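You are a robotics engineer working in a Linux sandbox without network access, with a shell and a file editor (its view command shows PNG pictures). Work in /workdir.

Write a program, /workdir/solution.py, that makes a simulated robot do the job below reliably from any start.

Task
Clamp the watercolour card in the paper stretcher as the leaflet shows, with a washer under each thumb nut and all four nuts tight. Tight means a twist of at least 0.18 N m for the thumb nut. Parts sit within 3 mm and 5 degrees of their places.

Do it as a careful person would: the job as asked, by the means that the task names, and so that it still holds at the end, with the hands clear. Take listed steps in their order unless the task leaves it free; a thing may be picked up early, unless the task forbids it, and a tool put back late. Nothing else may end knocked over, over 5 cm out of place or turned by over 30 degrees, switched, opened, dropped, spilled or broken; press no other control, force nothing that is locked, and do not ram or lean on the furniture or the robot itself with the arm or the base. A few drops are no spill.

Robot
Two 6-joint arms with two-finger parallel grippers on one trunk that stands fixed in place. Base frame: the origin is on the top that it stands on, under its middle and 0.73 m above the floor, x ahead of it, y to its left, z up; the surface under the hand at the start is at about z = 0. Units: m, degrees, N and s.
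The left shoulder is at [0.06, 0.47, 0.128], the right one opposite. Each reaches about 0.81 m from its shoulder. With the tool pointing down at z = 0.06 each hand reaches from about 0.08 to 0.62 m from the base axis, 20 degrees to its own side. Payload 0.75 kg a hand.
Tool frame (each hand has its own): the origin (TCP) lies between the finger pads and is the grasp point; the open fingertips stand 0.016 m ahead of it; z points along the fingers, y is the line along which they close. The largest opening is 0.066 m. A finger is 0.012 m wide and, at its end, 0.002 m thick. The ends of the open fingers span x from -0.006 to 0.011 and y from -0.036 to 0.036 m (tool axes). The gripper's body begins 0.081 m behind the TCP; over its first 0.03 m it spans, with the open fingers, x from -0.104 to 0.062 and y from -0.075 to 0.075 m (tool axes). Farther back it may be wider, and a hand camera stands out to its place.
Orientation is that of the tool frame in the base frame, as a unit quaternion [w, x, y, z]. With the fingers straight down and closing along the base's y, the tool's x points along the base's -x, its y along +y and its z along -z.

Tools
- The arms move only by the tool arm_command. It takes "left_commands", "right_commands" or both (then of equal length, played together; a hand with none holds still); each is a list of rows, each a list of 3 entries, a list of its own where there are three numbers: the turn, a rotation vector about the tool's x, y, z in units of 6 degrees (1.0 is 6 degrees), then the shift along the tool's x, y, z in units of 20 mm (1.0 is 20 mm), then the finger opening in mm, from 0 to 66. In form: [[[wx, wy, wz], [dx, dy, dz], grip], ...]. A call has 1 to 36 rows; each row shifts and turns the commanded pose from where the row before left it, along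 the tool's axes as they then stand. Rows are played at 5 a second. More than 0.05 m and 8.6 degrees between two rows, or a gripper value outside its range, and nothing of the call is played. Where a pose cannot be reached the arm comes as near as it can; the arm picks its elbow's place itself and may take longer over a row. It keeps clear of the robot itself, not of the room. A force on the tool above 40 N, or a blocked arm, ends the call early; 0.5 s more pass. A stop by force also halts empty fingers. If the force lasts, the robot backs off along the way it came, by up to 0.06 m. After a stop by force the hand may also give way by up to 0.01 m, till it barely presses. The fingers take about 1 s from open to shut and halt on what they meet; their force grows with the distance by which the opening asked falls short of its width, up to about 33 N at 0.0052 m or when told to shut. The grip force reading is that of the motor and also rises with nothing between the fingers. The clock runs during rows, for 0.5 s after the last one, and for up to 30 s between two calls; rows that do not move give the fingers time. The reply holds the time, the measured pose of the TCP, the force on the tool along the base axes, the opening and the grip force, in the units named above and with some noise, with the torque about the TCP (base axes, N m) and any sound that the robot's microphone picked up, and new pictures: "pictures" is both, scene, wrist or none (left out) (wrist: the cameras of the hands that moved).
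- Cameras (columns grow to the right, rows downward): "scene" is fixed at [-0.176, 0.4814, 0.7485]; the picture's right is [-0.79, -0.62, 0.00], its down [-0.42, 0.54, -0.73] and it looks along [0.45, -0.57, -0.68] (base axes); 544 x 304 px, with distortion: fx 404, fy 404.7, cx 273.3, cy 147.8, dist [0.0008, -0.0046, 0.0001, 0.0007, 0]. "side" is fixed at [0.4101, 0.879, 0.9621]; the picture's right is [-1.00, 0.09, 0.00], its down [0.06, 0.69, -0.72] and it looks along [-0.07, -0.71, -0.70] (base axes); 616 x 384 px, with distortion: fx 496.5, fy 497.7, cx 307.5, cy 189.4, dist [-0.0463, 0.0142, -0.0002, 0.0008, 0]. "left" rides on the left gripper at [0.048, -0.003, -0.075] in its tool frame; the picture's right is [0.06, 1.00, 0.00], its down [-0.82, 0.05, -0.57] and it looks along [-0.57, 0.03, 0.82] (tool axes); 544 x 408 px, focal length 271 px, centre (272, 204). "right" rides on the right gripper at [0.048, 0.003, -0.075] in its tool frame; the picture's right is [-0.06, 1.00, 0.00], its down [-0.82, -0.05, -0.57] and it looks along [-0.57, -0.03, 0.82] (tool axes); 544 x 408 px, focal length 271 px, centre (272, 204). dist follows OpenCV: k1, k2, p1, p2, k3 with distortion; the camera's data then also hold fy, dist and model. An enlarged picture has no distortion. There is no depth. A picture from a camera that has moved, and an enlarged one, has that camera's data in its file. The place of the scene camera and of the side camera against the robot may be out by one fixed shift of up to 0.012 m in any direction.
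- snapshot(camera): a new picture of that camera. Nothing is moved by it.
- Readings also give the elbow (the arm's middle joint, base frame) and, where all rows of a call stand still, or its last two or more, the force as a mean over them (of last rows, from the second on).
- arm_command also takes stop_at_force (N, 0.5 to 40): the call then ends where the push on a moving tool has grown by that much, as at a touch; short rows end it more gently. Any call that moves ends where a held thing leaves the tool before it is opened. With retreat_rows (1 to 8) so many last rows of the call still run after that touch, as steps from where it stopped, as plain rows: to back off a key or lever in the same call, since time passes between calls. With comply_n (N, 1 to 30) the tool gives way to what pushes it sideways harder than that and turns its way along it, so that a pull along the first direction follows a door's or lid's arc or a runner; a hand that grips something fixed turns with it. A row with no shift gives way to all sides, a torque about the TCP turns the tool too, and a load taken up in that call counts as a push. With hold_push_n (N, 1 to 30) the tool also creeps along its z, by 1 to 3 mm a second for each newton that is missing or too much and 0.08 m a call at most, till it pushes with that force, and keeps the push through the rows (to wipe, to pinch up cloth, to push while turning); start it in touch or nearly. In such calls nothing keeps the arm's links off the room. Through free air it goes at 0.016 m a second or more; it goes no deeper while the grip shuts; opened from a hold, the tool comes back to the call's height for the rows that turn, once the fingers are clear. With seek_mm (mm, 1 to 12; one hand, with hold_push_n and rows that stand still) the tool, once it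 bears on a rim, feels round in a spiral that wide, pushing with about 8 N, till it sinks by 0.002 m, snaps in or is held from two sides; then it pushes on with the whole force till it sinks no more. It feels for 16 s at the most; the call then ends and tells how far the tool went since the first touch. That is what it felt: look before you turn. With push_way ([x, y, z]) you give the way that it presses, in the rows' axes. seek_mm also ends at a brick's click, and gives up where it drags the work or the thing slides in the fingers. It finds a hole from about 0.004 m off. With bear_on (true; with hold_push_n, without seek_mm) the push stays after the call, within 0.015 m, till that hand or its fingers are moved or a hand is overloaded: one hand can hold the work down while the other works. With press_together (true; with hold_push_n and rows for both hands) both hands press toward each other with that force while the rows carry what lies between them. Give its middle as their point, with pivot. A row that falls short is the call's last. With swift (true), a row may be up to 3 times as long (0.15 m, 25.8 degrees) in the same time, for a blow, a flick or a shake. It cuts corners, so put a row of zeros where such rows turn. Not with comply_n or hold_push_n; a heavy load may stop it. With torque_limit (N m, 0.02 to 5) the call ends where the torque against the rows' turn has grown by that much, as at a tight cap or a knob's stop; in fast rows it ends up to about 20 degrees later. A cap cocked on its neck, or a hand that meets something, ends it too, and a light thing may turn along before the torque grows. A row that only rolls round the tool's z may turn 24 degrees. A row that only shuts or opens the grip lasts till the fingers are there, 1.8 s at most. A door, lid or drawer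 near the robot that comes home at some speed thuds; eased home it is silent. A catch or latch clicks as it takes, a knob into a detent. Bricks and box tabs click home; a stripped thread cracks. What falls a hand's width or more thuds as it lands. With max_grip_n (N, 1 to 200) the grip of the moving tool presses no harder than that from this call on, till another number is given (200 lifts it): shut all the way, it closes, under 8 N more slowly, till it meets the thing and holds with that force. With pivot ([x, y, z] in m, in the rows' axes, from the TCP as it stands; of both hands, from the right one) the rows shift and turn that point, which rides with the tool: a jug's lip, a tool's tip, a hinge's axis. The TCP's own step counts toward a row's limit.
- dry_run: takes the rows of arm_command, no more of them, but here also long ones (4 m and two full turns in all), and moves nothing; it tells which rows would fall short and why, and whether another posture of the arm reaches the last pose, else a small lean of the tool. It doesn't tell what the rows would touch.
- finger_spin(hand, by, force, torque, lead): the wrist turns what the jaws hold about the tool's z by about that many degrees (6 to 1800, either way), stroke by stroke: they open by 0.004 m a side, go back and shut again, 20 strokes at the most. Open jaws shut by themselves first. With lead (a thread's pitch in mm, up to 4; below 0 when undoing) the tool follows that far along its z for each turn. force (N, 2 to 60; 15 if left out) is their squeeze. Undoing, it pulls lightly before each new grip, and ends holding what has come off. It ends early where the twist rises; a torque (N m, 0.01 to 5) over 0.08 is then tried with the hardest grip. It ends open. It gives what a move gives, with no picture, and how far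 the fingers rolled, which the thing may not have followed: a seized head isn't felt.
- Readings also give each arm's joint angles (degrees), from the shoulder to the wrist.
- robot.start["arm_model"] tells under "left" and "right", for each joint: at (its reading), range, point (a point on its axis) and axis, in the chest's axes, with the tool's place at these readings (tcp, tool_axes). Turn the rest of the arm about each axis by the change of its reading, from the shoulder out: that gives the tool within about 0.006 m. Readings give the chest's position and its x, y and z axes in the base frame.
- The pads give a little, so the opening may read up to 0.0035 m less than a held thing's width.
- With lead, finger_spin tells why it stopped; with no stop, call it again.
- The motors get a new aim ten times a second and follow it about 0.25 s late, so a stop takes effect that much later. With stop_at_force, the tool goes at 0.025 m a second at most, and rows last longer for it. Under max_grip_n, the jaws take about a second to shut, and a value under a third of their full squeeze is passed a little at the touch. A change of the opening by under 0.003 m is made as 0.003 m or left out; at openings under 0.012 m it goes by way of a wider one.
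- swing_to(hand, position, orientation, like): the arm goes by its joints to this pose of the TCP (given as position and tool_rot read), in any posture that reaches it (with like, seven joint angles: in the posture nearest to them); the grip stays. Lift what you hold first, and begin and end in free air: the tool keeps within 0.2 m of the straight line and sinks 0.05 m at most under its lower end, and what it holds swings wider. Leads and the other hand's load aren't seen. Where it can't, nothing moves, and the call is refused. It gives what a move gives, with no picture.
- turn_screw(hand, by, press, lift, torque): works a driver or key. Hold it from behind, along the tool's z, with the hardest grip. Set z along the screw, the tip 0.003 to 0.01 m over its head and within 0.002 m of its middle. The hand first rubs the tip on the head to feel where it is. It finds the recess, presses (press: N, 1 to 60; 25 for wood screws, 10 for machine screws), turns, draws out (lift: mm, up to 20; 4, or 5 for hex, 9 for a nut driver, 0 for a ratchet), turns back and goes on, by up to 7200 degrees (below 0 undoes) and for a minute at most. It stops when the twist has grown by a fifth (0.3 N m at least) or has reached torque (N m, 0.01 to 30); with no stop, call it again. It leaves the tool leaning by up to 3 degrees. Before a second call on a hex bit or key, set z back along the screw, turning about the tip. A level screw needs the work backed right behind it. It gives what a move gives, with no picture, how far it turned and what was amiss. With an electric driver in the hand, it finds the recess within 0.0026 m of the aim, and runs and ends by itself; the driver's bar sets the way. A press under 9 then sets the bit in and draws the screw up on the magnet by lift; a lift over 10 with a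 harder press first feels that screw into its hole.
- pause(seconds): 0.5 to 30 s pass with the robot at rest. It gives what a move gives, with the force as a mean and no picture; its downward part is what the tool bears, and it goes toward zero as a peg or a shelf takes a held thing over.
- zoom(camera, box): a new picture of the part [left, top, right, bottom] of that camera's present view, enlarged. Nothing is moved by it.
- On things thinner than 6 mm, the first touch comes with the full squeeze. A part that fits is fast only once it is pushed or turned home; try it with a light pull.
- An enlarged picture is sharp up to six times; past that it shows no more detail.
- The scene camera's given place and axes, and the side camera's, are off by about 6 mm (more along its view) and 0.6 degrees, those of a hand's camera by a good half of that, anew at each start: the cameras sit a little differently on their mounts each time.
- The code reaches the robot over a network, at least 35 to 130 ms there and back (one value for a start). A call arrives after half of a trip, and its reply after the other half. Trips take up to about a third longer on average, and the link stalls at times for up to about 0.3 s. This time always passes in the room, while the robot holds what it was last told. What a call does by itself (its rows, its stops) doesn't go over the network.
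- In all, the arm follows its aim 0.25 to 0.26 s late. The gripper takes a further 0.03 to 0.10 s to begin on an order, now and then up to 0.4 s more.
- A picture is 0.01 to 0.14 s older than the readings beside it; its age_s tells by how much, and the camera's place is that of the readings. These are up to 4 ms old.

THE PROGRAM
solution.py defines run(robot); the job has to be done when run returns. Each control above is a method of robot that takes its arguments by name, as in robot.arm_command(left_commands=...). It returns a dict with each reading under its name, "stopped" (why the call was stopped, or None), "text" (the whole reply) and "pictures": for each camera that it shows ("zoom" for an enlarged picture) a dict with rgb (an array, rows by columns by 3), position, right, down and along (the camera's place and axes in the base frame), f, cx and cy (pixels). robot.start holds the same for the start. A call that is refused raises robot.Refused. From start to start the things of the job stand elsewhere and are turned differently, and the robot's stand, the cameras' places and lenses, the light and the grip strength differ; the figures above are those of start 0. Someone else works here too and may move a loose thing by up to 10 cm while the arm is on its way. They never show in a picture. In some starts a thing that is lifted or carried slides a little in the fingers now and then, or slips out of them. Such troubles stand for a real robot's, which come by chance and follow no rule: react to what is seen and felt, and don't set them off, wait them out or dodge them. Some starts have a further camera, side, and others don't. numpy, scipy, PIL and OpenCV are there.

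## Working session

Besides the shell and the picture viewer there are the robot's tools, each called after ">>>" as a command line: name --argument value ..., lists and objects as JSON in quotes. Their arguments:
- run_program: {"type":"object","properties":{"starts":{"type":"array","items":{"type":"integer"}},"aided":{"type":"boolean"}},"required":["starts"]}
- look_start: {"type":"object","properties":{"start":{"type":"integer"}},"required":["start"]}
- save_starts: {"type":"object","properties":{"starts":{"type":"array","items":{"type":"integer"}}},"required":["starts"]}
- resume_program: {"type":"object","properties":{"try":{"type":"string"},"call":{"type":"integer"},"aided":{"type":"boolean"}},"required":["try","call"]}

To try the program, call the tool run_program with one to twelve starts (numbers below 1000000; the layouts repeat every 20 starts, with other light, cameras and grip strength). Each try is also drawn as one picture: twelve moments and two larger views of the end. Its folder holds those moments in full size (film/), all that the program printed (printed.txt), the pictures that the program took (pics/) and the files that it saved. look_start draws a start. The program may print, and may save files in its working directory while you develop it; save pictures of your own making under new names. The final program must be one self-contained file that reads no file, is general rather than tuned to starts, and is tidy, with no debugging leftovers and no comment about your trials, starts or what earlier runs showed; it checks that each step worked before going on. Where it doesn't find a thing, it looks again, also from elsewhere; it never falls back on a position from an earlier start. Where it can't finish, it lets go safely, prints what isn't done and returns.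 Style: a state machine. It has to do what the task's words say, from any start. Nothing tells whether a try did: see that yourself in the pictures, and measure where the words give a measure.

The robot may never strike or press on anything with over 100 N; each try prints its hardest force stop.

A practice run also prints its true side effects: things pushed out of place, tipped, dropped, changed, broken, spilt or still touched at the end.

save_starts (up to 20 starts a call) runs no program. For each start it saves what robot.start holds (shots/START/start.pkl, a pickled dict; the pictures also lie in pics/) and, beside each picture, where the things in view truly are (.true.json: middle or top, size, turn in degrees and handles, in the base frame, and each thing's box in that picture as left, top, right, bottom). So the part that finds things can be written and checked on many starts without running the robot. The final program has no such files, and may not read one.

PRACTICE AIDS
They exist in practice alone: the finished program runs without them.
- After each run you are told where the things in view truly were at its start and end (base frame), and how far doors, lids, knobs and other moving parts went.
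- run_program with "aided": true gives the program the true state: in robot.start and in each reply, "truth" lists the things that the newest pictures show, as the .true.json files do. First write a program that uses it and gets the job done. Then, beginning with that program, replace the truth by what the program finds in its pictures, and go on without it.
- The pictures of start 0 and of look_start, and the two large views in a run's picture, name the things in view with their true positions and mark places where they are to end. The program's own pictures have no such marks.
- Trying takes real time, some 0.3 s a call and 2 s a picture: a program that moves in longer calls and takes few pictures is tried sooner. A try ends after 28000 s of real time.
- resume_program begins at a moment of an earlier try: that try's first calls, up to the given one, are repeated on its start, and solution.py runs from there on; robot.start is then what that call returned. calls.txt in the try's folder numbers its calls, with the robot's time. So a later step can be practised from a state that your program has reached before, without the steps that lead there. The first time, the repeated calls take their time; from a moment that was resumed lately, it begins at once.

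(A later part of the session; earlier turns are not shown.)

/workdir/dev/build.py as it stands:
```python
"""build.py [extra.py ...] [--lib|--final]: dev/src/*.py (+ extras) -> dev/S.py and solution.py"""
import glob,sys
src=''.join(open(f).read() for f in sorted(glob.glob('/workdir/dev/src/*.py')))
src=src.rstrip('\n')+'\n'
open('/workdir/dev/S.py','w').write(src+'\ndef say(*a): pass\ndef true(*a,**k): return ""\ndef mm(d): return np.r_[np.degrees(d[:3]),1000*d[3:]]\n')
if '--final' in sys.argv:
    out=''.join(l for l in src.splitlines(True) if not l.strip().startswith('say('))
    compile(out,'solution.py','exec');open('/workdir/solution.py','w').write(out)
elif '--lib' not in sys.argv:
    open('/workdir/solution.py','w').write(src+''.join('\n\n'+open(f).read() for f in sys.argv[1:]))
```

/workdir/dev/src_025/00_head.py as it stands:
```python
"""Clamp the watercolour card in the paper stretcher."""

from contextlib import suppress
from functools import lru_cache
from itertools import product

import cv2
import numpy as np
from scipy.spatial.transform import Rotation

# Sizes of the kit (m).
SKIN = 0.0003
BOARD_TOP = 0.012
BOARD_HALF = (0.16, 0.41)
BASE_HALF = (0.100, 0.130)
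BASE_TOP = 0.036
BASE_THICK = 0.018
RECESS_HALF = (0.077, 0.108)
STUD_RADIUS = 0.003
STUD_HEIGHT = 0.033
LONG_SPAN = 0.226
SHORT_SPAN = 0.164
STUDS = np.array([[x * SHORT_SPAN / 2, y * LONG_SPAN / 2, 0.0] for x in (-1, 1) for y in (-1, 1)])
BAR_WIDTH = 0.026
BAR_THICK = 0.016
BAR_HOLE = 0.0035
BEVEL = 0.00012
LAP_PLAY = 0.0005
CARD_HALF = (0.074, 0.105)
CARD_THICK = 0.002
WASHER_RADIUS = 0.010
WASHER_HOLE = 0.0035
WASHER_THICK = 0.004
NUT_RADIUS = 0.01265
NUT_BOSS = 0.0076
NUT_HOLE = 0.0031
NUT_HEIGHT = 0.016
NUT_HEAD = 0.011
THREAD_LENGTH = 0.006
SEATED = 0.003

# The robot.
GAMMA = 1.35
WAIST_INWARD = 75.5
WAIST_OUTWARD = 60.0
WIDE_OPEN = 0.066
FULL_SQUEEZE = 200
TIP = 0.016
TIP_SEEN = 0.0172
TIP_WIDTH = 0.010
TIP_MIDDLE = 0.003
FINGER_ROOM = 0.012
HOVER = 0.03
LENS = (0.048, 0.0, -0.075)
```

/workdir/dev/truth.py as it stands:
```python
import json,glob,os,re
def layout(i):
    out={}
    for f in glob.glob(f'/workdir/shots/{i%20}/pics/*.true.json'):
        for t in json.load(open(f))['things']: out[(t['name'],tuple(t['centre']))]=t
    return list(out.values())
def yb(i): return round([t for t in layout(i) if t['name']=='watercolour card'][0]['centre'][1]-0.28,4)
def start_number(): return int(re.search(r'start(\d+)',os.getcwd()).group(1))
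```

```bash
cd /workdir && cat dev/src/80_hands.py dev/src/85_nuts.py
```

```text
# ---------------------------------------------------------------- taking and placing

class StudSearch:
    """A cloud of the ways in which the aim at the studs may be off; each dab that fails thins it out."""

    def __init__(self, mouths):
        self.steps = np.random.default_rng(0).normal(size=(400, 6)) * (0, 0, np.radians(0.3), 0.0009, 0.0009, 0)
        self.steps[0] = 0
        self.spots = (self.steps[:, None, 3:] + np.cross(self.steps[:, None, :3], mouths))[..., :2]
        self.weights = np.ones(len(self.steps))
        self.tried = False

    def chances(self, offsets):
        return 0.04 + 0.86 * ramp(np.linalg.norm(self.spots - offsets[:, :2], axis=2), 0.0013, 0.0004)

    def learn(self, track, entered):
        """Takes in where the mouths were during a dab, and which of them went on."""
        chances = np.max([self.chances(offsets) for offsets in track], 0)
        self.weights *= np.where(entered, chances, 1 - chances).prod(1)
        self.tried = True

    def aim(self):
        return self.steps[np.argmax([self.weights @ self.chances(spot).prod(1) for spot in self.spots]) * self.tried]


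class Handler:
    """The moves of a hand with a bar, a washer or a nut."""

    TIPS = np.array([TIP * UP])
    DABS = 15
    DABS_PER_LOOK = 5

    def __init__(self, cell, lookout, planner):
        self.cell, self.lookout, self.planner = cell, lookout, planner

    def take(self, part, move):
        """Takes a part from where it lies, or from the other hand."""
        cell, arm, grip = self.cell, move.arm, move.grip
        giver = cell.holder(part)

        def grasp(back=0.0):
            tool = part.place @ move.twin @ inverse(grip.place)
            return shifted(tool, back * way_out(tool))

        arm.opening = grip.width + FINGER_ROOM
        cell.travel(arm, arm.reach(grasp(HOVER)), look=True, rest=2)
        self.lookout.confirm(arm, part)
        arm.glide(grasp(0.012), look=True)
        arm.settle(grasp(0.012), self.TIPS, 0.0015, 0.003)
        self.lookout.confirm(arm, part)
        arm.glide(grasp(), free=False, look=True)
        arm.settle(grasp(), self.TIPS, 0.002, 0.0012, tries=4)
        say('   at grasp', mm(difference(arm.tool, grasp())), arm.force)
        self.lookout.confirm(arm, part)
        held = inverse(arm.tool) @ part.place @ move.twin
        arm.set_fingers(0.0)
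        say('   shut gap %.1f' % (1000 * arm.gap))
        if not -0.004 < arm.gap - grip.width < 0.003:
            raise Trouble(f"the fingers missed the {part.kind.name}")
        if giver:
            self.release(giver)
        arm.part, arm.grip, arm.width = part, pose(held[:3, 3] * (1, 0, 1), grip.place[:3, :3]), grip.width
        over_base = cell.on_base(part) and not giver
        arm.rise((HOVER + 0.015 * over_base) * way_out(arm.tool), look=True, rest=2)
        self.lookout.check_grip(arm)
        say(true(arm, 'lifted'))

    def bring(self, arm, goal, rise):
        """Takes the held part to some height over a place. Returns the twin that suits the arm there."""
        kind = arm.part.kind
        for spare, solids in ((0.002, self.cell.solids()), (0.006, self.cell.solids()), (0.006, self.cell.fixed[:1])):
            _, twin = self.planner.hold(arm, kind, shifted(goal, spare * UP), Grip(arm.grip, arm.width), solids, rise=rise - spare)
            if twin is not None:
                self.cell.travel(arm, arm.reach(shifted(goal @ twin, rise * UP) @ inverse(arm.grip)), look=True, rest=2)
                return twin
        raise Trouble(f"the {kind.name} cannot be put there as it is held")

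    def lower(self, arm, place, keep=False):
        """Moves the held part to a place. Returns where its mouths are then."""
        arm.glide(place @ inverse(arm.grip), stride=0.005, free=False, look=True)
        self.lookout.check_grip(arm, keep)
        say('   lower', mm(difference(arm.part.place, place)), arm.force, true(arm, place=arm.part.place))
        return apply(arm.part.place, arm.part.kind.mouths)

    def take_aim(self, arm, spot):
        """Hovers over a spot of the base and looks. Returns where this hand's camera will see the part at that spot."""
        cell, part = self.cell, arm.part
        self.lower(arm, shifted(cell.base @ spot, 0.012 * UP), keep=True)
        if part.kind.radius or not self.lookout.measure(arm):
            self.lookout.track_base([arm.view()], arm)
            return cell.base @ spot
        measured = part.place
        self.lookout.check_grip(arm)
        return moved(cell.base @ spot, difference(part.place, measured) * (0, 0, 1, 1, 1, 0))

    def find_studs(self, arm, spot):
        """Dabs the held part down from the spot where its mouths are level with the studs' tips, till it goes on."""
        kind = arm.part.kind
        search = StudSearch(kind.mouths @ (self.cell.base @ spot)[:3, :3].T)
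        for attempt in range(self.DABS):
            if attempt % self.DABS_PER_LOOK == 0:
                goal = self.take_aim(arm, spot)
                search.weights **= 0.5
            aim, tips = moved(goal, search.aim()), apply(goal, kind.mouths)
            say('   dab', attempt, mm(search.aim()))
            self.lower(arm, shifted(aim, 0.006 * UP), keep=True)
            over = shifted(aim, 0.003 * UP) @ inverse(arm.grip)
            arm.glide(over, stride=0.005, look=True)
            arm.settle(over, apply(arm.grip, kind.mouths), 0.0005, 0.0012)
            say('   over', mm(difference(arm.tool, over)), arm.force)
            track = [apply(arm.tool @ arm.grip, kind.mouths) - tips]
            for depth, least in ((0.0035, 0.001), (0.0065, 0.0035)):
                track.append(self.lower(arm, shifted(aim, -depth * UP)) - tips)
                if track[-1][:, 2].max() > -least:
                    search.learn(track, track[-1][:, 2] < -least - 0.001)
                    break
            else:
                return aim
        raise Trouble(f"the {kind.name} does not go onto its stud")

    def thread_on(self, arm, seat):
        """Lowers the held part over its studs, as far as it slides.

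        A long bar is drawn outward to make room for the short ones, before it comes down on the card.
        """
        cell, kind = self.cell, arm.part.kind
        home = kind.seats[seat]
        rise = STUD_HEIGHT - apply(home, kind.mouths)[0, 2]
        twin = self.bring(arm, cell.base @ home, rise + 0.012)
        self.lookout.check_grip(arm)
        goal = shifted(self.find_studs(arm, shifted(home @ twin, rise * UP)), (kind.drop - rise) * UP)
        outward = unit((goal[:3, 3] - cell.base[:3, 3]) * (1, 1, 0))
        with suppress(Trouble):
            if kind is SHORT_BAR:
                self.ease_in(arm, goal, outward)
            elif kind is LONG_BAR:
                for out, height in ((0, 0.008), (0.0025, 0.006), (0.0025, 0.001)):
                    self.lower(arm, shifted(goal, out * outward + height * UP))
            else:
                self.lower(arm, goal)
        if arm.part:
            self.release(arm)

    def ease_in(self, arm, goal, outward):
        """Lowers a short bar past the long bars' steps. Where it catches, it is levelled and leant another way."""
        floor = apply(goal, SHORT_BAR.mouths)[0, 2]
        for along, out in ((0, 0.0015), (0.002, 0.002), (-0.002, 0.002), (0, 0.0035), (0.0035, 0.003), (-0.0035, 0.003)):
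            aim = shifted(goal, along * goal[:3, 0] + out * outward)
            for _ in range(2):
                self.lower(arm, shifted(aim, (BAR_THICK / 2 + 0.003) * UP), keep=True)
            if self.lower(arm, aim)[:, 2].max() < floor + 0.004:
                return

    def drag(self, part, goals):
        """Presses the open fingertips on a part and drags it to one of the goals."""
        move = self.planner.dragging(part, goals)
        if move is None:
            raise Trouble(f"neither hand can get at the {part.kind.name}")
        arm, above = move.arm, part.place @ move.twin @ inverse(move.grip.place)
        arm.opening = move.grip.width + FINGER_ROOM
        tips = np.array([(0, side * arm.opening / 2, TIP) for side in (-1, 1)])
        self.cell.travel(arm, arm.reach(shifted(above, HOVER * UP)))
        arm.glide(above, look=True)
        arm.settle(above, tips, 0.002)
        arm.glide(shifted(above, -0.009 * UP), stride=0.004, free=False, look=True)
        end = moved(arm.tool, np.r_[0, 0, difference(move.goal, part.place)[2:5], -0.004])
        say('   touch', mm(difference(arm.tool, above)), arm.force)
        arm.glide(end, stride=0.003, free=False, look=True)
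        arm.settle(end, tips, 0.0008, 0.01, tries=4, push=2 * TOUCH)
        say('   dragged', mm(difference(arm.tool, end)), arm.force)
        part.place = move.goal
        arm.rise(HOVER * UP, rest=0)

    def put_down(self, arm, goal):
        twin = self.bring(arm, goal, HOVER)
        with suppress(Trouble):
            self.lookout.check_grip(arm)
        if self.cell.room_for(arm, goal @ twin @ inverse(arm.grip)) < -0.003:
            raise Trouble(f"there is no room for the hand as it holds the {arm.part.kind.name}")
        for rise in (0.008, 0.0):
            tool = shifted(goal @ twin, rise * UP) @ inverse(arm.grip)
            arm.glide(tool, free=rise > 0, look=True)
            arm.settle(tool, self.TIPS, 0.003, 0.002, tries=2)
        say(true(arm, 'put down'))
        self.release(arm)

    def lay_aside(self, arm):
        """Lays the held part on a free spot, on the face that is turned away from the hand."""
        if arm.tool[2, 3] < 0.1:
            arm.rise(HOVER * UP, rest=0)
        back = -arm.grip[2, :3]
        face = np.sign(back) * (np.abs(back) == np.abs(back).max())
        stances = [about(UP, yaw) @ swing(face, UP) for yaw in range(0, 360, 90)]
        goals = self.planner.rests(arm.part, stances, [(0, arm, Grip(arm.grip, arm.width))])
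        if not goals:
            raise Trouble(f"there is no room to lay the {arm.part.kind.name} down")
        self.put_down(arm, goals[0][1])

    def let_down(self, arm):
        """Lowers the held part where it is till it touches, and lets go of it."""
        height = apply(arm.tool @ arm.grip, arm.part.kind.cloud)[:, 2].min()
        with suppress(Trouble):
            arm.glide(shifted(arm.tool, -height * UP), free=False, stop_at_force=8)
        if arm.part:
            self.release(arm)

    def release(self, arm):
        arm.part.place, arm.part = arm.tool @ arm.grip, None
        arm.relax(rest=0)
        arm.set_fingers(arm.width + FINGER_ROOM)
        arm.rise(HOVER * way_out(arm.tool), rest=0)

    def withdraw(self, arm):
        """Lifts an empty hand out of the things, once its fingers are free of them."""
        if arm.tool[2, 3] < 0.11:
            if arm.opening == 0 and arm.gap > 0.002:
                arm.set_fingers(arm.gap + FINGER_ROOM)
            arm.rise(HOVER * way_out(arm.tool), rest=0)


# ---------------------------------------------------------------- turning the nuts

class Tightener:
    """Turns a nut down its stud with the last joint, stroke by stroke, and measures the twist at the end.

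    That joint's axis passes close to one edge of the pads, where they squeeze a nut out. So the
    hand is centred by sight for each stroke. For the last pull the nut is taken in mid-pad, and
    by the flats on which the last stroke had it.
    """

    LEAN_COST = 2.6
    OPENING = 0.037
    DEPTH = 0.0115
    CLEAR = 0.016
    GRABS = 5
    STROKE = 290
    STROKES = 18
    PULLS = 3
    SQUEEZE = 18
    SNUG = 0.12
    AIM = 0.28
    ENOUGH = 0.235

    def __init__(self, cell, lookout):
        self.cell, self.lookout = cell, lookout

    def around(self, nut, axes, offset=0.0):
        """The tool's pose with these axes that has the nut between the fingers."""
        return pose(nut.place[:3, 3], axes) @ pose((-offset, 0, -self.DEPTH))

    def stance(self, nut):
        """The arm that stands best over a nut, and its tool's pose there; far out it has to lean."""
        options = []
        for arm, lean in product(self.cell.arms, range(16)):
            tool = self.around(nut, leaning(heading(nut.place[:3, 3] - arm.chain.shoulder), -lean))
            options.append((arm.strain(np.array([tool, tool @ pose(-HOVER * UP)])).max() + self.LEAN_COST * lean, arm, tool))
        cost, arm, tool = cheapest(options)
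        say('   stance', arm.name, 'cost %.0f lean %.0f' % (cost, angle_between(tool[:3, 2], -UP)))
        if cost == np.inf:
            raise Trouble("neither hand can turn a thumb nut")
        return arm, tool

    def grab(self, arm, nut, axis, offset, squeeze):
        """Brings the open hand down round the nut and shuts it; again, if the arm has settled elsewhere."""
        for _ in range(self.GRABS):
            self.lookout.follow_nut(arm, nut)
            tool = self.around(nut, swing(arm.tool[:3, 2], axis) @ arm.tool[:3, :3], offset)
            arm.settle(tool, np.array([self.DEPTH * UP]), 0.0011, 0.0025)
            say('      centred', 1000 * apply(inverse(arm.tool), nut.place[:3, 3]), arm.force, arm.robot.n)
            arm.relax(rest=0)
            arm.set_fingers(0.0, squeeze)
            miss = apply(inverse(arm.tool), nut.place[:3, 3]) - (offset, 0, self.DEPTH)
            say('      shut', 1000 * miss, 'gap %.1f' % (1000 * arm.gap))
            if abs(arm.gap - 2 * NUT_RADIUS) < 0.004 and (np.abs(miss) < (0.0025, 0.004, 0.004)).all():
                return
            arm.set_fingers(self.OPENING, look=True)
        raise Trouble("the fingers missed a thumb nut")

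    def wind_back(self, arm, degrees):
        """Turns the open hand back above the nut. Returns the joint's own friction."""
        if arm.roll(-degrees, 23.9, rest=2, look=True):
            raise Trouble("the fingers caught on something")
        return abs(arm.torque[2])

    def pull(self, arm, friction):
        """Turns on in short steps till the twist is reached, or the pads slip. Returns the twist."""
        start, twists = arm.tool[:3, 3], [0.0]
        for step in range(20):
            stopped = arm.roll(4, 4, rest=3)
            twists.append(arm.torque[2] - friction)
            twist, slip = sorted(twists)[-2], np.linalg.norm(arm.tool[:3, 3] - start)
            if stopped or twist > self.AIM or slip > 0.0035 or (step > 10 and twist < self.SNUG):
                break
        say('   pull', np.array(twists), 'friction %.2f' % friction, 1000 * (arm.tool[:3, 3] - start), 'gap %.1f' % (1000 * arm.gap), true(arm, part=Part(NUT, None), place=arm.tool))
        return twist

    def tighten(self, nut):
        arm, tool = self.stance(nut)
        arm.opening, axis = self.OPENING, tool[:3, 2]
        self.cell.travel(arm, arm.reach(tool @ pose(-HOVER * UP)), rest=0)
        frictions, pulls, snug = [], [], False
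        for _ in range(self.STROKES):
            roll = np.degrees(arm.joints[5])
            if snug:
                self.wind_back(arm, 45 * round((roll + 10) / 45))
                self.grab(arm, nut, axis, TIP_MIDDLE, FULL_SQUEEZE)
                pulls.append(self.pull(arm, np.median(frictions)))
                nut.tight = max(pulls) > (self.AIM if len(pulls) < self.PULLS else self.ENOUGH)
                snug = pulls[-1] > self.SNUG
            else:
                frictions.append(self.wind_back(arm, roll + self.STROKE / 2))
                self.grab(arm, nut, axis, 0.0013, self.SQUEEZE)
                snug = bool(arm.roll(self.STROKE, 12, torque_limit=self.SNUG))
                say('   stroke', (arm.reply['stopped'] or '')[:60], 'gap %.1f' % (1000 * arm.gap), arm.force, '%.2f %.2f' % (arm.torque[2], frictions[-1]), true(arm, part=nut, place=arm.tool))
            nut.turned = True
            arm.set_fingers(self.OPENING)
            arm.rise(-(HOVER if nut.tight else self.CLEAR) * axis, rest=0)
            if nut.tight:
                return
        raise Trouble("a thumb nut does not get tight")
```

```bash
cd /workdir && cat dev/src/90_job.py dev/src/82_card.py
```

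```text
# ---------------------------------------------------------------- the job

class Job:
    """The state machine. Each state is a method that returns the next one; trouble leads to recover."""

    STEPS = 400
    SETBACKS = 30
    SETBACKS_PER_PART = 8
    SURVEYS = 6

    def __init__(self, robot):
        self.robot = robot
        self.cell = Cell(robot)
        self.lookout = Lookout(self.cell)
        self.planner = Planner(self.cell)
        self.hands = Handler(self.cell, self.lookout, self.planner)
        self.cards = CardHandler(self.cell, self.lookout)
        self.tightener = Tightener(self.cell, self.lookout)
        self.views, self.calibrated = [], []
        self.part = self.move = self.trouble = self.failed = None
        self.setbacks = self.surveys = 0

    def run(self, state):
        for _ in range(self.STEPS):
            say(enter(self, state))
            try:
                state = state()
            except (Trouble, self.robot.Refused) as trouble:
                say('TROUBLE', trouble)
                self.trouble, self.failed, self.setbacks = trouble, state, self.setbacks + 1
                state = self.recover if self.setbacks < self.SETBACKS else None
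            if state is None:
                break
        self.finish()

    def locate(self):
        """Finds the stretcher's base; after a failure, the hands look from elsewhere as well."""
        cell, pictures = self.cell, self.robot.start["pictures"]
        views = [View(pictures[name], white_gains(pictures[name]["rgb"])) for name in ("scene", "side") if name in pictures]
        for arm in cell.arms:
            if self.setbacks:
                spot = np.r_[cell.chance.uniform((0.25, -0.15), (0.45, 0.1)), 0]
                joints = cell.viewpoint(arm, spot[None], 0.4)
                cell.travel(arm, arm.joints if joints is None else joints, look=True)
            views.append(arm.view())
        base = find_base(views)
        if base is None:
            raise Trouble("the stretcher's base was not found")
        cell.room = surroundings(base, [arm.chain.shoulder for arm in cell.arms])
        cell.right.chain.wall = base[1, 3] - WALL
        cell.place_base(base)
        return self.calibrate

    def calibrate(self):
        for arm in self.cell.arms:
            if arm not in self.calibrated:
                self.views += [arm.view(shot) for shot in self.cell.calibrate(arm)]
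                say('   calibrated', arm.name, np.array([arm.calibration.miss(s) for s in arm.sightings]))
                self.calibrated.append(arm)
        return self.survey

    def survey(self):
        self.surveys += 1
        self.lookout.survey(self.views)
        self.views = []
        return self.choose

    def choose(self):
        """Picks the next part in the leaflet's order; one that is already on the base comes first."""
        cell = self.cell
        for kind in KINDS:
            if self.lookout.missing(kind):
                self.trouble = f"a {kind.name} was not found"
                return self.survey if self.surveys < self.SURVEYS else None
            waiting = [part for part in cell.parts if part.kind is kind and not part.done]
            if waiting:
                self.part = min(waiting, key=lambda part: (not cell.on_base(part), part.setbacks, abs(part.place[1, 3])))
                cell.restless = 8 * max(0, self.part.setbacks - 1)
                if self.part.setbacks > self.SETBACKS_PER_PART:
                    return None
                return self.inspect if self.part.seat is None else self.verify
        return None

    def nearer_arm(self):
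        return self.cell.left if self.part.place[1, 3] > 0 else self.cell.right

    def inspect(self):
        self.lookout.inspect(self.nearer_arm(), self.part)
        self.part.seat = self.cell.seat_under(self.part)
        return self.plan if self.part.seat is None else self.verify

    def plan(self):
        self.move = (self.cards if self.part.kind is CARD else self.planner).plan(self.part)
        if self.move is None:
            if self.cell.holder(self.part):
                raise Trouble(f"the other hand cannot take the {self.part.kind.name} over")
            return self.shove
        say('   move', self.move.arm.name, 'cost %.0f' % self.move.cost, 'seat', self.move.seat, 'pitch %.0f' % angle_between(self.move.grip.place[:3, 2], -UP), self.move.grip.place[:3, 3] * 1000, self.move.goal[:3, 3] * 1000)
        return self.take

    def shove(self):
        self.part.setbacks += 1
        self.hands.drag(self.part, self.planner.clearings(self.part))
        return self.choose

    def take(self):
        (self.cards if self.part.kind is CARD else self.hands).take(self.part, self.move)
        return self.seat if self.move.seat is not None else self.hold_out if self.move.aloft else self.put_down

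    def hold_out(self):
        arm = self.move.arm
        self.cell.travel(arm, arm.reach(self.move.goal @ inverse(arm.grip)), look=True, rest=2)
        arm.relax(look=True)
        self.lookout.check_grip(arm)
        return self.plan

    def put_down(self):
        self.hands.put_down(self.move.arm, self.move.goal)
        self.part.setbacks += 0.5
        return self.inspect

    def seat(self):
        if self.part.kind is CARD:
            self.cards.lay(self.move)
        else:
            self.hands.thread_on(self.move.arm, self.move.seat)
        self.part.seat = self.move.seat
        return self.verify

    def verify(self):
        """Looks whether the part is home. A nut that is on its thread keeps its seat in any case."""
        part, loose = self.part, self.part.kind is NUT and not self.part.tight
        miss = self.lookout.seat_miss(self.nearer_arm(), part)
        if miss is not None and part.kind is CARD:
            if np.abs(miss[:, :2]).max() > 0.0026 or np.linalg.norm(miss.mean(0)[:2]) > 0.0011 + 0.00015 * part.setbacks:
                return self.nudge
        elif miss is None or miss[:, 2].max() > SEATED + loose * THREAD_LENGTH:
            part.seat, part.tight = part.seat if part.turned else None, False
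            raise Trouble(f"the {part.kind.name} is not " + ("at its place" if miss is None else "all the way down"))
        part.done = not loose
        return self.tighten if loose else self.choose

    def nudge(self):
        self.part.setbacks += 1
        self.hands.drag(self.part, [(0, self.cell.seat_place(self.part, 0), 0)])
        return self.choose

    def tighten(self):
        self.tightener.tighten(self.part)
        return self.verify

    def recover(self):
        """Frees the hands, then goes on from the last sound state."""
        if self.part:
            self.part.setbacks += 1
        for arm in self.cell.arms:
            self.free(arm)
        if len(self.calibrated) == len(self.cell.arms):
            return self.relocate if self.failed in (self.seat, self.verify, self.nudge, self.tighten) else self.choose
        self.cell.restless = 8 * self.setbacks
        return None if self.setbacks > self.SURVEYS else self.calibrate if self.calibrated else self.locate

    def relocate(self):
        self.lookout.refind_base(self.nearer_arm())
        return self.choose

    def free(self, arm):
        """Lays down what a hand still holds, and lifts the hand."""
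        if not arm.anchored:
            arm.anchor()
        if arm.part and arm.gap < arm.width - 0.004:
            arm.lose()
        if not arm.part:
            return self.hands.withdraw(arm)
        try:
            self.cards.lay(self.move, insist=True) if arm.part.kind is CARD else self.hands.lay_aside(arm)
        except Trouble:
            self.hands.let_down(arm) if arm.part else self.hands.withdraw(arm)

    def finish(self):
        """Takes the hands clear, and tells what is left undone."""
        for step, arm in product((self.free, self.cell.park), self.cell.arms):
            with suppress(Trouble, self.robot.Refused):
                step(arm)
        undone = {kind.name: len(kind.seats) - sum(part.done for part in self.cell.parts if part.kind is kind) for kind in KINDS}
        if any(undone.values()):
            print("Not done:", ", ".join(f"{count} x {name}" for name, count in undone.items() if count), f"({self.trouble})")
        else:
            print("The card is clamped, and all four thumb nuts are tight.")


def run(robot):
    job = Job(robot)
    job.run(job.locate)
# ---------------------------------------------------------------- the card

class CardGrip:
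    """A pinch on one of the card's short edges, and the hand's poses on the way into it and out of it.

    The hand is too bulky to lie level, so the lower finger first scoops the edge up till the card
    slopes as the hand does. The card is laid down the other way round: far edge first.
    """

    OPENING = 0.03
    BITE = 0.016
    STEEP = 46
    SLOPE = 18

    def __init__(self, end, offset, skew, side):
        self.edge = pose(axes=about(UP, end)) @ pose((offset, -CARD_HALF[1], -CARD_THICK / 2))
        self.axes = about(UP, skew) @ np.array([-side * AHEAD, side * UP, LEFT]).T
        self.side = side
        self.place = inverse(self.tool(np.eye(4), 0, (0, self.BITE, 0), CARD_THICK))
        self.cost = 200 * abs(offset) + 0.1 * abs(skew)

    def tool(self, card, pitch, tip, opening=OPENING):
        """The hand pitched down against the card, with its lower fingertip at a point counted from the edge."""
        return (card @ self.edge @ pose(tip, about(AHEAD, -pitch) @ self.axes)
                @ pose((-TIP_MIDDLE, self.side * opening / 2, -TIP)))

    def tilted(self, card, slope, span):
        """The card with the held edge raised about a line that far from it."""
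        hinge = card @ self.edge @ pose(span * LEFT)
        return hinge @ pose(axes=about(AHEAD, -slope)) @ inverse(hinge) @ card

    def bearing(self, card, slope, span, pitch):
        """The hand pitched so far from level, with the tilted card's edge on its lower pad."""
        return self.tool(self.tilted(card, slope, span), pitch - slope, about(AHEAD, slope - pitch) @ (self.BITE * LEFT))

    def way_in(self, card):
        return [self.tool(card, self.STEEP, (0, inward, height))
                for inward, height in ((-0.007, 0.03), (-0.007, -0.012), (0.011, -0.012))]

    def scoop(self, card):
        return [self.bearing(card, slope, 0.165, pitch)
                for slope, pitch in ((0, self.STEEP), (8, 36), (self.SLOPE - 1, self.SLOPE))]

    def way_out(self, card):
        span = 2 * CARD_HALF[1]
        return [self.bearing(card, self.SLOPE, span, self.SLOPE), self.bearing(card, 10, span, 38),
                self.tool(card, 58, (0, 0.005, 0.004)), self.tool(card, 58, (0, -0.012, 0.004)),
                self.tool(card, 58, (0, -0.014, 0.04))]


class CardHandler:
    """Takes the card off its rails and lays it on the base."""

    CREEP = 0.002
    LIFT = 0.055

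    def __init__(self, cell, lookout):
        self.cell, self.lookout = cell, lookout

    def strain(self, arm, tools, solids):
        """How awkward some poses of the open hand are; inf if it cannot take them all."""
        strain = arm.strain(np.array(tools)).max()
        points, pads = hand_cloud(CardGrip.OPENING)
        room = min(clearance(solids, apply(tool, points), pads) for tool in tools) if strain < np.inf else 0
        return strain + 12 * ramp(room, 0.005, 0) if room > 0 else np.inf

    def plan(self, card):
        cell, best = self.cell, None
        solids = cell.solids(card)
        for arm, *shape in product(cell.arms, (0, 180), np.arange(-0.05, 0.051, 0.01), range(-40, 41, 10), (1, -1)):
            grip = CardGrip(*shape)
            scoop = grip.scoop(card.place)
            cost = grip.cost + self.strain(arm, [*grip.way_in(card.place), *scoop, shifted(scoop[-1], self.LIFT * UP)], solids)
            for twin in CARD.twins if cost < np.inf else ():
                goal = cell.base @ CARD.seats[0] @ twin
                tools = grip.way_out(goal)
                total = cost + self.strain(arm, [*tools, shifted(tools[0], self.LIFT * UP)], solids) + cell.whim()
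                if total < (best.cost if best else np.inf):
                    best = Move(total, arm, grip, np.eye(4), goal, 0)
        return best

    def take(self, card, move):
        cell, arm, grip = self.cell, move.arm, move.grip
        arm.opening = grip.OPENING
        cell.travel(arm, arm.reach(grip.way_in(card.place)[0]), look=True, rest=2)
        self.lookout.confirm(arm, card)
        above, before, under = grip.way_in(card.place)
        tips = np.array([TIP * UP])
        arm.settle(above, tips, 0.002)
        arm.glide(before, look=True)
        arm.settle(before, tips, 0.002, 0.0015, tries=3)
        say('   before', mm(difference(arm.tool, before)), arm.force)
        self.lookout.confirm(arm, card)
        arm.glide(under, stride=0.006, look=True)
        say('   under', mm(difference(arm.tool, under)), arm.force)
        arm.glide(*grip.scoop(card.place), stride=0.008, look=True)
        say('   scooped', mm(difference(arm.tool, grip.scoop(card.place)[-1])), arm.force)
        arm.set_fingers(0.0, look=True)
        say('   shut gap %.1f' % (1000 * arm.gap))
        if arm.gap > 0.005:
            raise Trouble("the fingers missed the card")
        arm.part, arm.grip, arm.width = card, grip.place, CARD_THICK
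        arm.rise(self.LIFT * UP, look=True)

    def lay(self, move, insist=False):
        cell, arm, grip = self.cell, move.arm, move.grip
        sloping = grip.tilted(move.goal, grip.SLOPE, 2 * CARD_HALF[1])
        sloping = shifted(sloping, -self.CREEP * (move.goal @ grip.edge)[:3, 1])
        cell.travel(arm, arm.reach(shifted(sloping, 0.05 * UP) @ inverse(arm.grip)), look=True)
        if not self.lookout.measure(arm) and not insist:
            raise Trouble("the card is not where it should be in the fingers")
        card, over = arm.part, shifted(sloping, 0.008 * UP) @ inverse(arm.grip)
        arm.glide(shifted(over, 0.03 * UP), look=True)
        arm.settle(shifted(over, 0.03 * UP), apply(arm.grip, CARD.cloud), 0.0015, 0.004)
        arm.glide(over, look=True)
        arm.settle(over, apply(arm.grip, CARD.cloud), 0.001, 0.003)
        say('   over', mm(difference(arm.tool, over)), arm.force)
        arm.glide(shifted(over, -0.006 * UP), stride=0.004, free=False, look=True)
        say('   down', mm(difference(arm.tool, shifted(over, -0.006 * UP))), arm.force)
        slid = inverse(move.goal) @ sloping @ inverse(arm.grip) @ grip.place @ inverse(sloping) @ move.goal
        slid = slid[:3, 3] - self.CREEP * grip.edge[:3, 1]
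        arm.part, card.place = None, move.goal
        arm.set_fingers(grip.OPENING, look=True)
        for tool in grip.way_out(move.goal @ pose(slid * (1, 1, 0))):
            arm.glide(tool, stride=0.008, free=False, look=True)
            say('   out', mm(difference(arm.tool, tool)), arm.force)
```

```bash
cd /workdir && cp -r dev/src dev/src_028 && python3 dev/build.py --final && wc -l solution.py && grep -n "say(\|true(\|mm(\|robot\.n\b\|open(" solution.py; grep -n "print(" solution.py; python3 - <<'E'
import ast,sys
src=open('/workdir/solution.py').read()
t=ast.parse(src)
# unused locals / names
import collections
names=collections.Counter(n.id for n in ast.walk(t) if isinstance(n,ast.Name) and isinstance(n.ctx,ast.Load))
attrs=collections.Counter(n.attr for n in ast.walk(t) if isinstance(n,ast.Attribute) and isinstance(n.ctx,ast.Load))
for n in t.body:
    if isinstance(n,(ast.FunctionDef,ast.ClassDef)) and not names[n.name]: print('unused top',n.name)
    if isinstance(n,ast.Assign):
        for x in ast.walk(n):
            if isinstance(x,ast.Name) and isinstance(x.ctx,ast.Store) and not names[x.id]: print('unused const',x.id)
    if isinstance(n,ast.ClassDef):
        for m in n.body:
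            if isinstance(m,ast.FunctionDef) and not attrs[m.name] and not m.name.startswith('__'): print('unused method',n.name,m.name)
            if isinstance(m,ast.Assign):
                for x in m.targets:
                    if isinstance(x,ast.Name) and not attrs[x.id] and not names[x.id]: print('unused cls const',n.name,x.id)
for f in ast.walk(t):
    if isinstance(f,ast.FunctionDef):
        st={n.id for n in ast.walk(f) if isinstance(n,ast.Name) and isinstance(n.ctx,ast.Store)}|{a.arg for a in f.args.args}
        ld={n.id for n in ast.walk(f) if isinstance(n,ast.Name) and isinstance(n.ctx,ast.Load)}
        u=st-ld-{'_','self'}
        if u: print('unused local',f.name,u)
for n in ast.walk(t):
    if isinstance(n,ast.Attribute) and isinstance(n.ctx,ast.Store) and not attrs[n.attr]: print('unused attr',n.attr)
print(max(len(l) for l in src.splitlines()), sum(len(l)>120 for l in src.splitlines()))
E
```

```text
2493 solution.py
2486:            print("Not done:", ", ".join(f"{count} x {name}" for name, count in undone.items() if count), f"({self.trouble})")
2488:            print("The card is clamped, and all four thumb nuts are tight.")
unused const RECESS_HALF
unused top run
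135 28
```

```bash
cd /workdir && sed -i '/^RECESS_HALF/d' dev/src/00_head.py && python3 dev/build.py --final && cp solution.py dev/final_029.py
```

```text
(no output)
```

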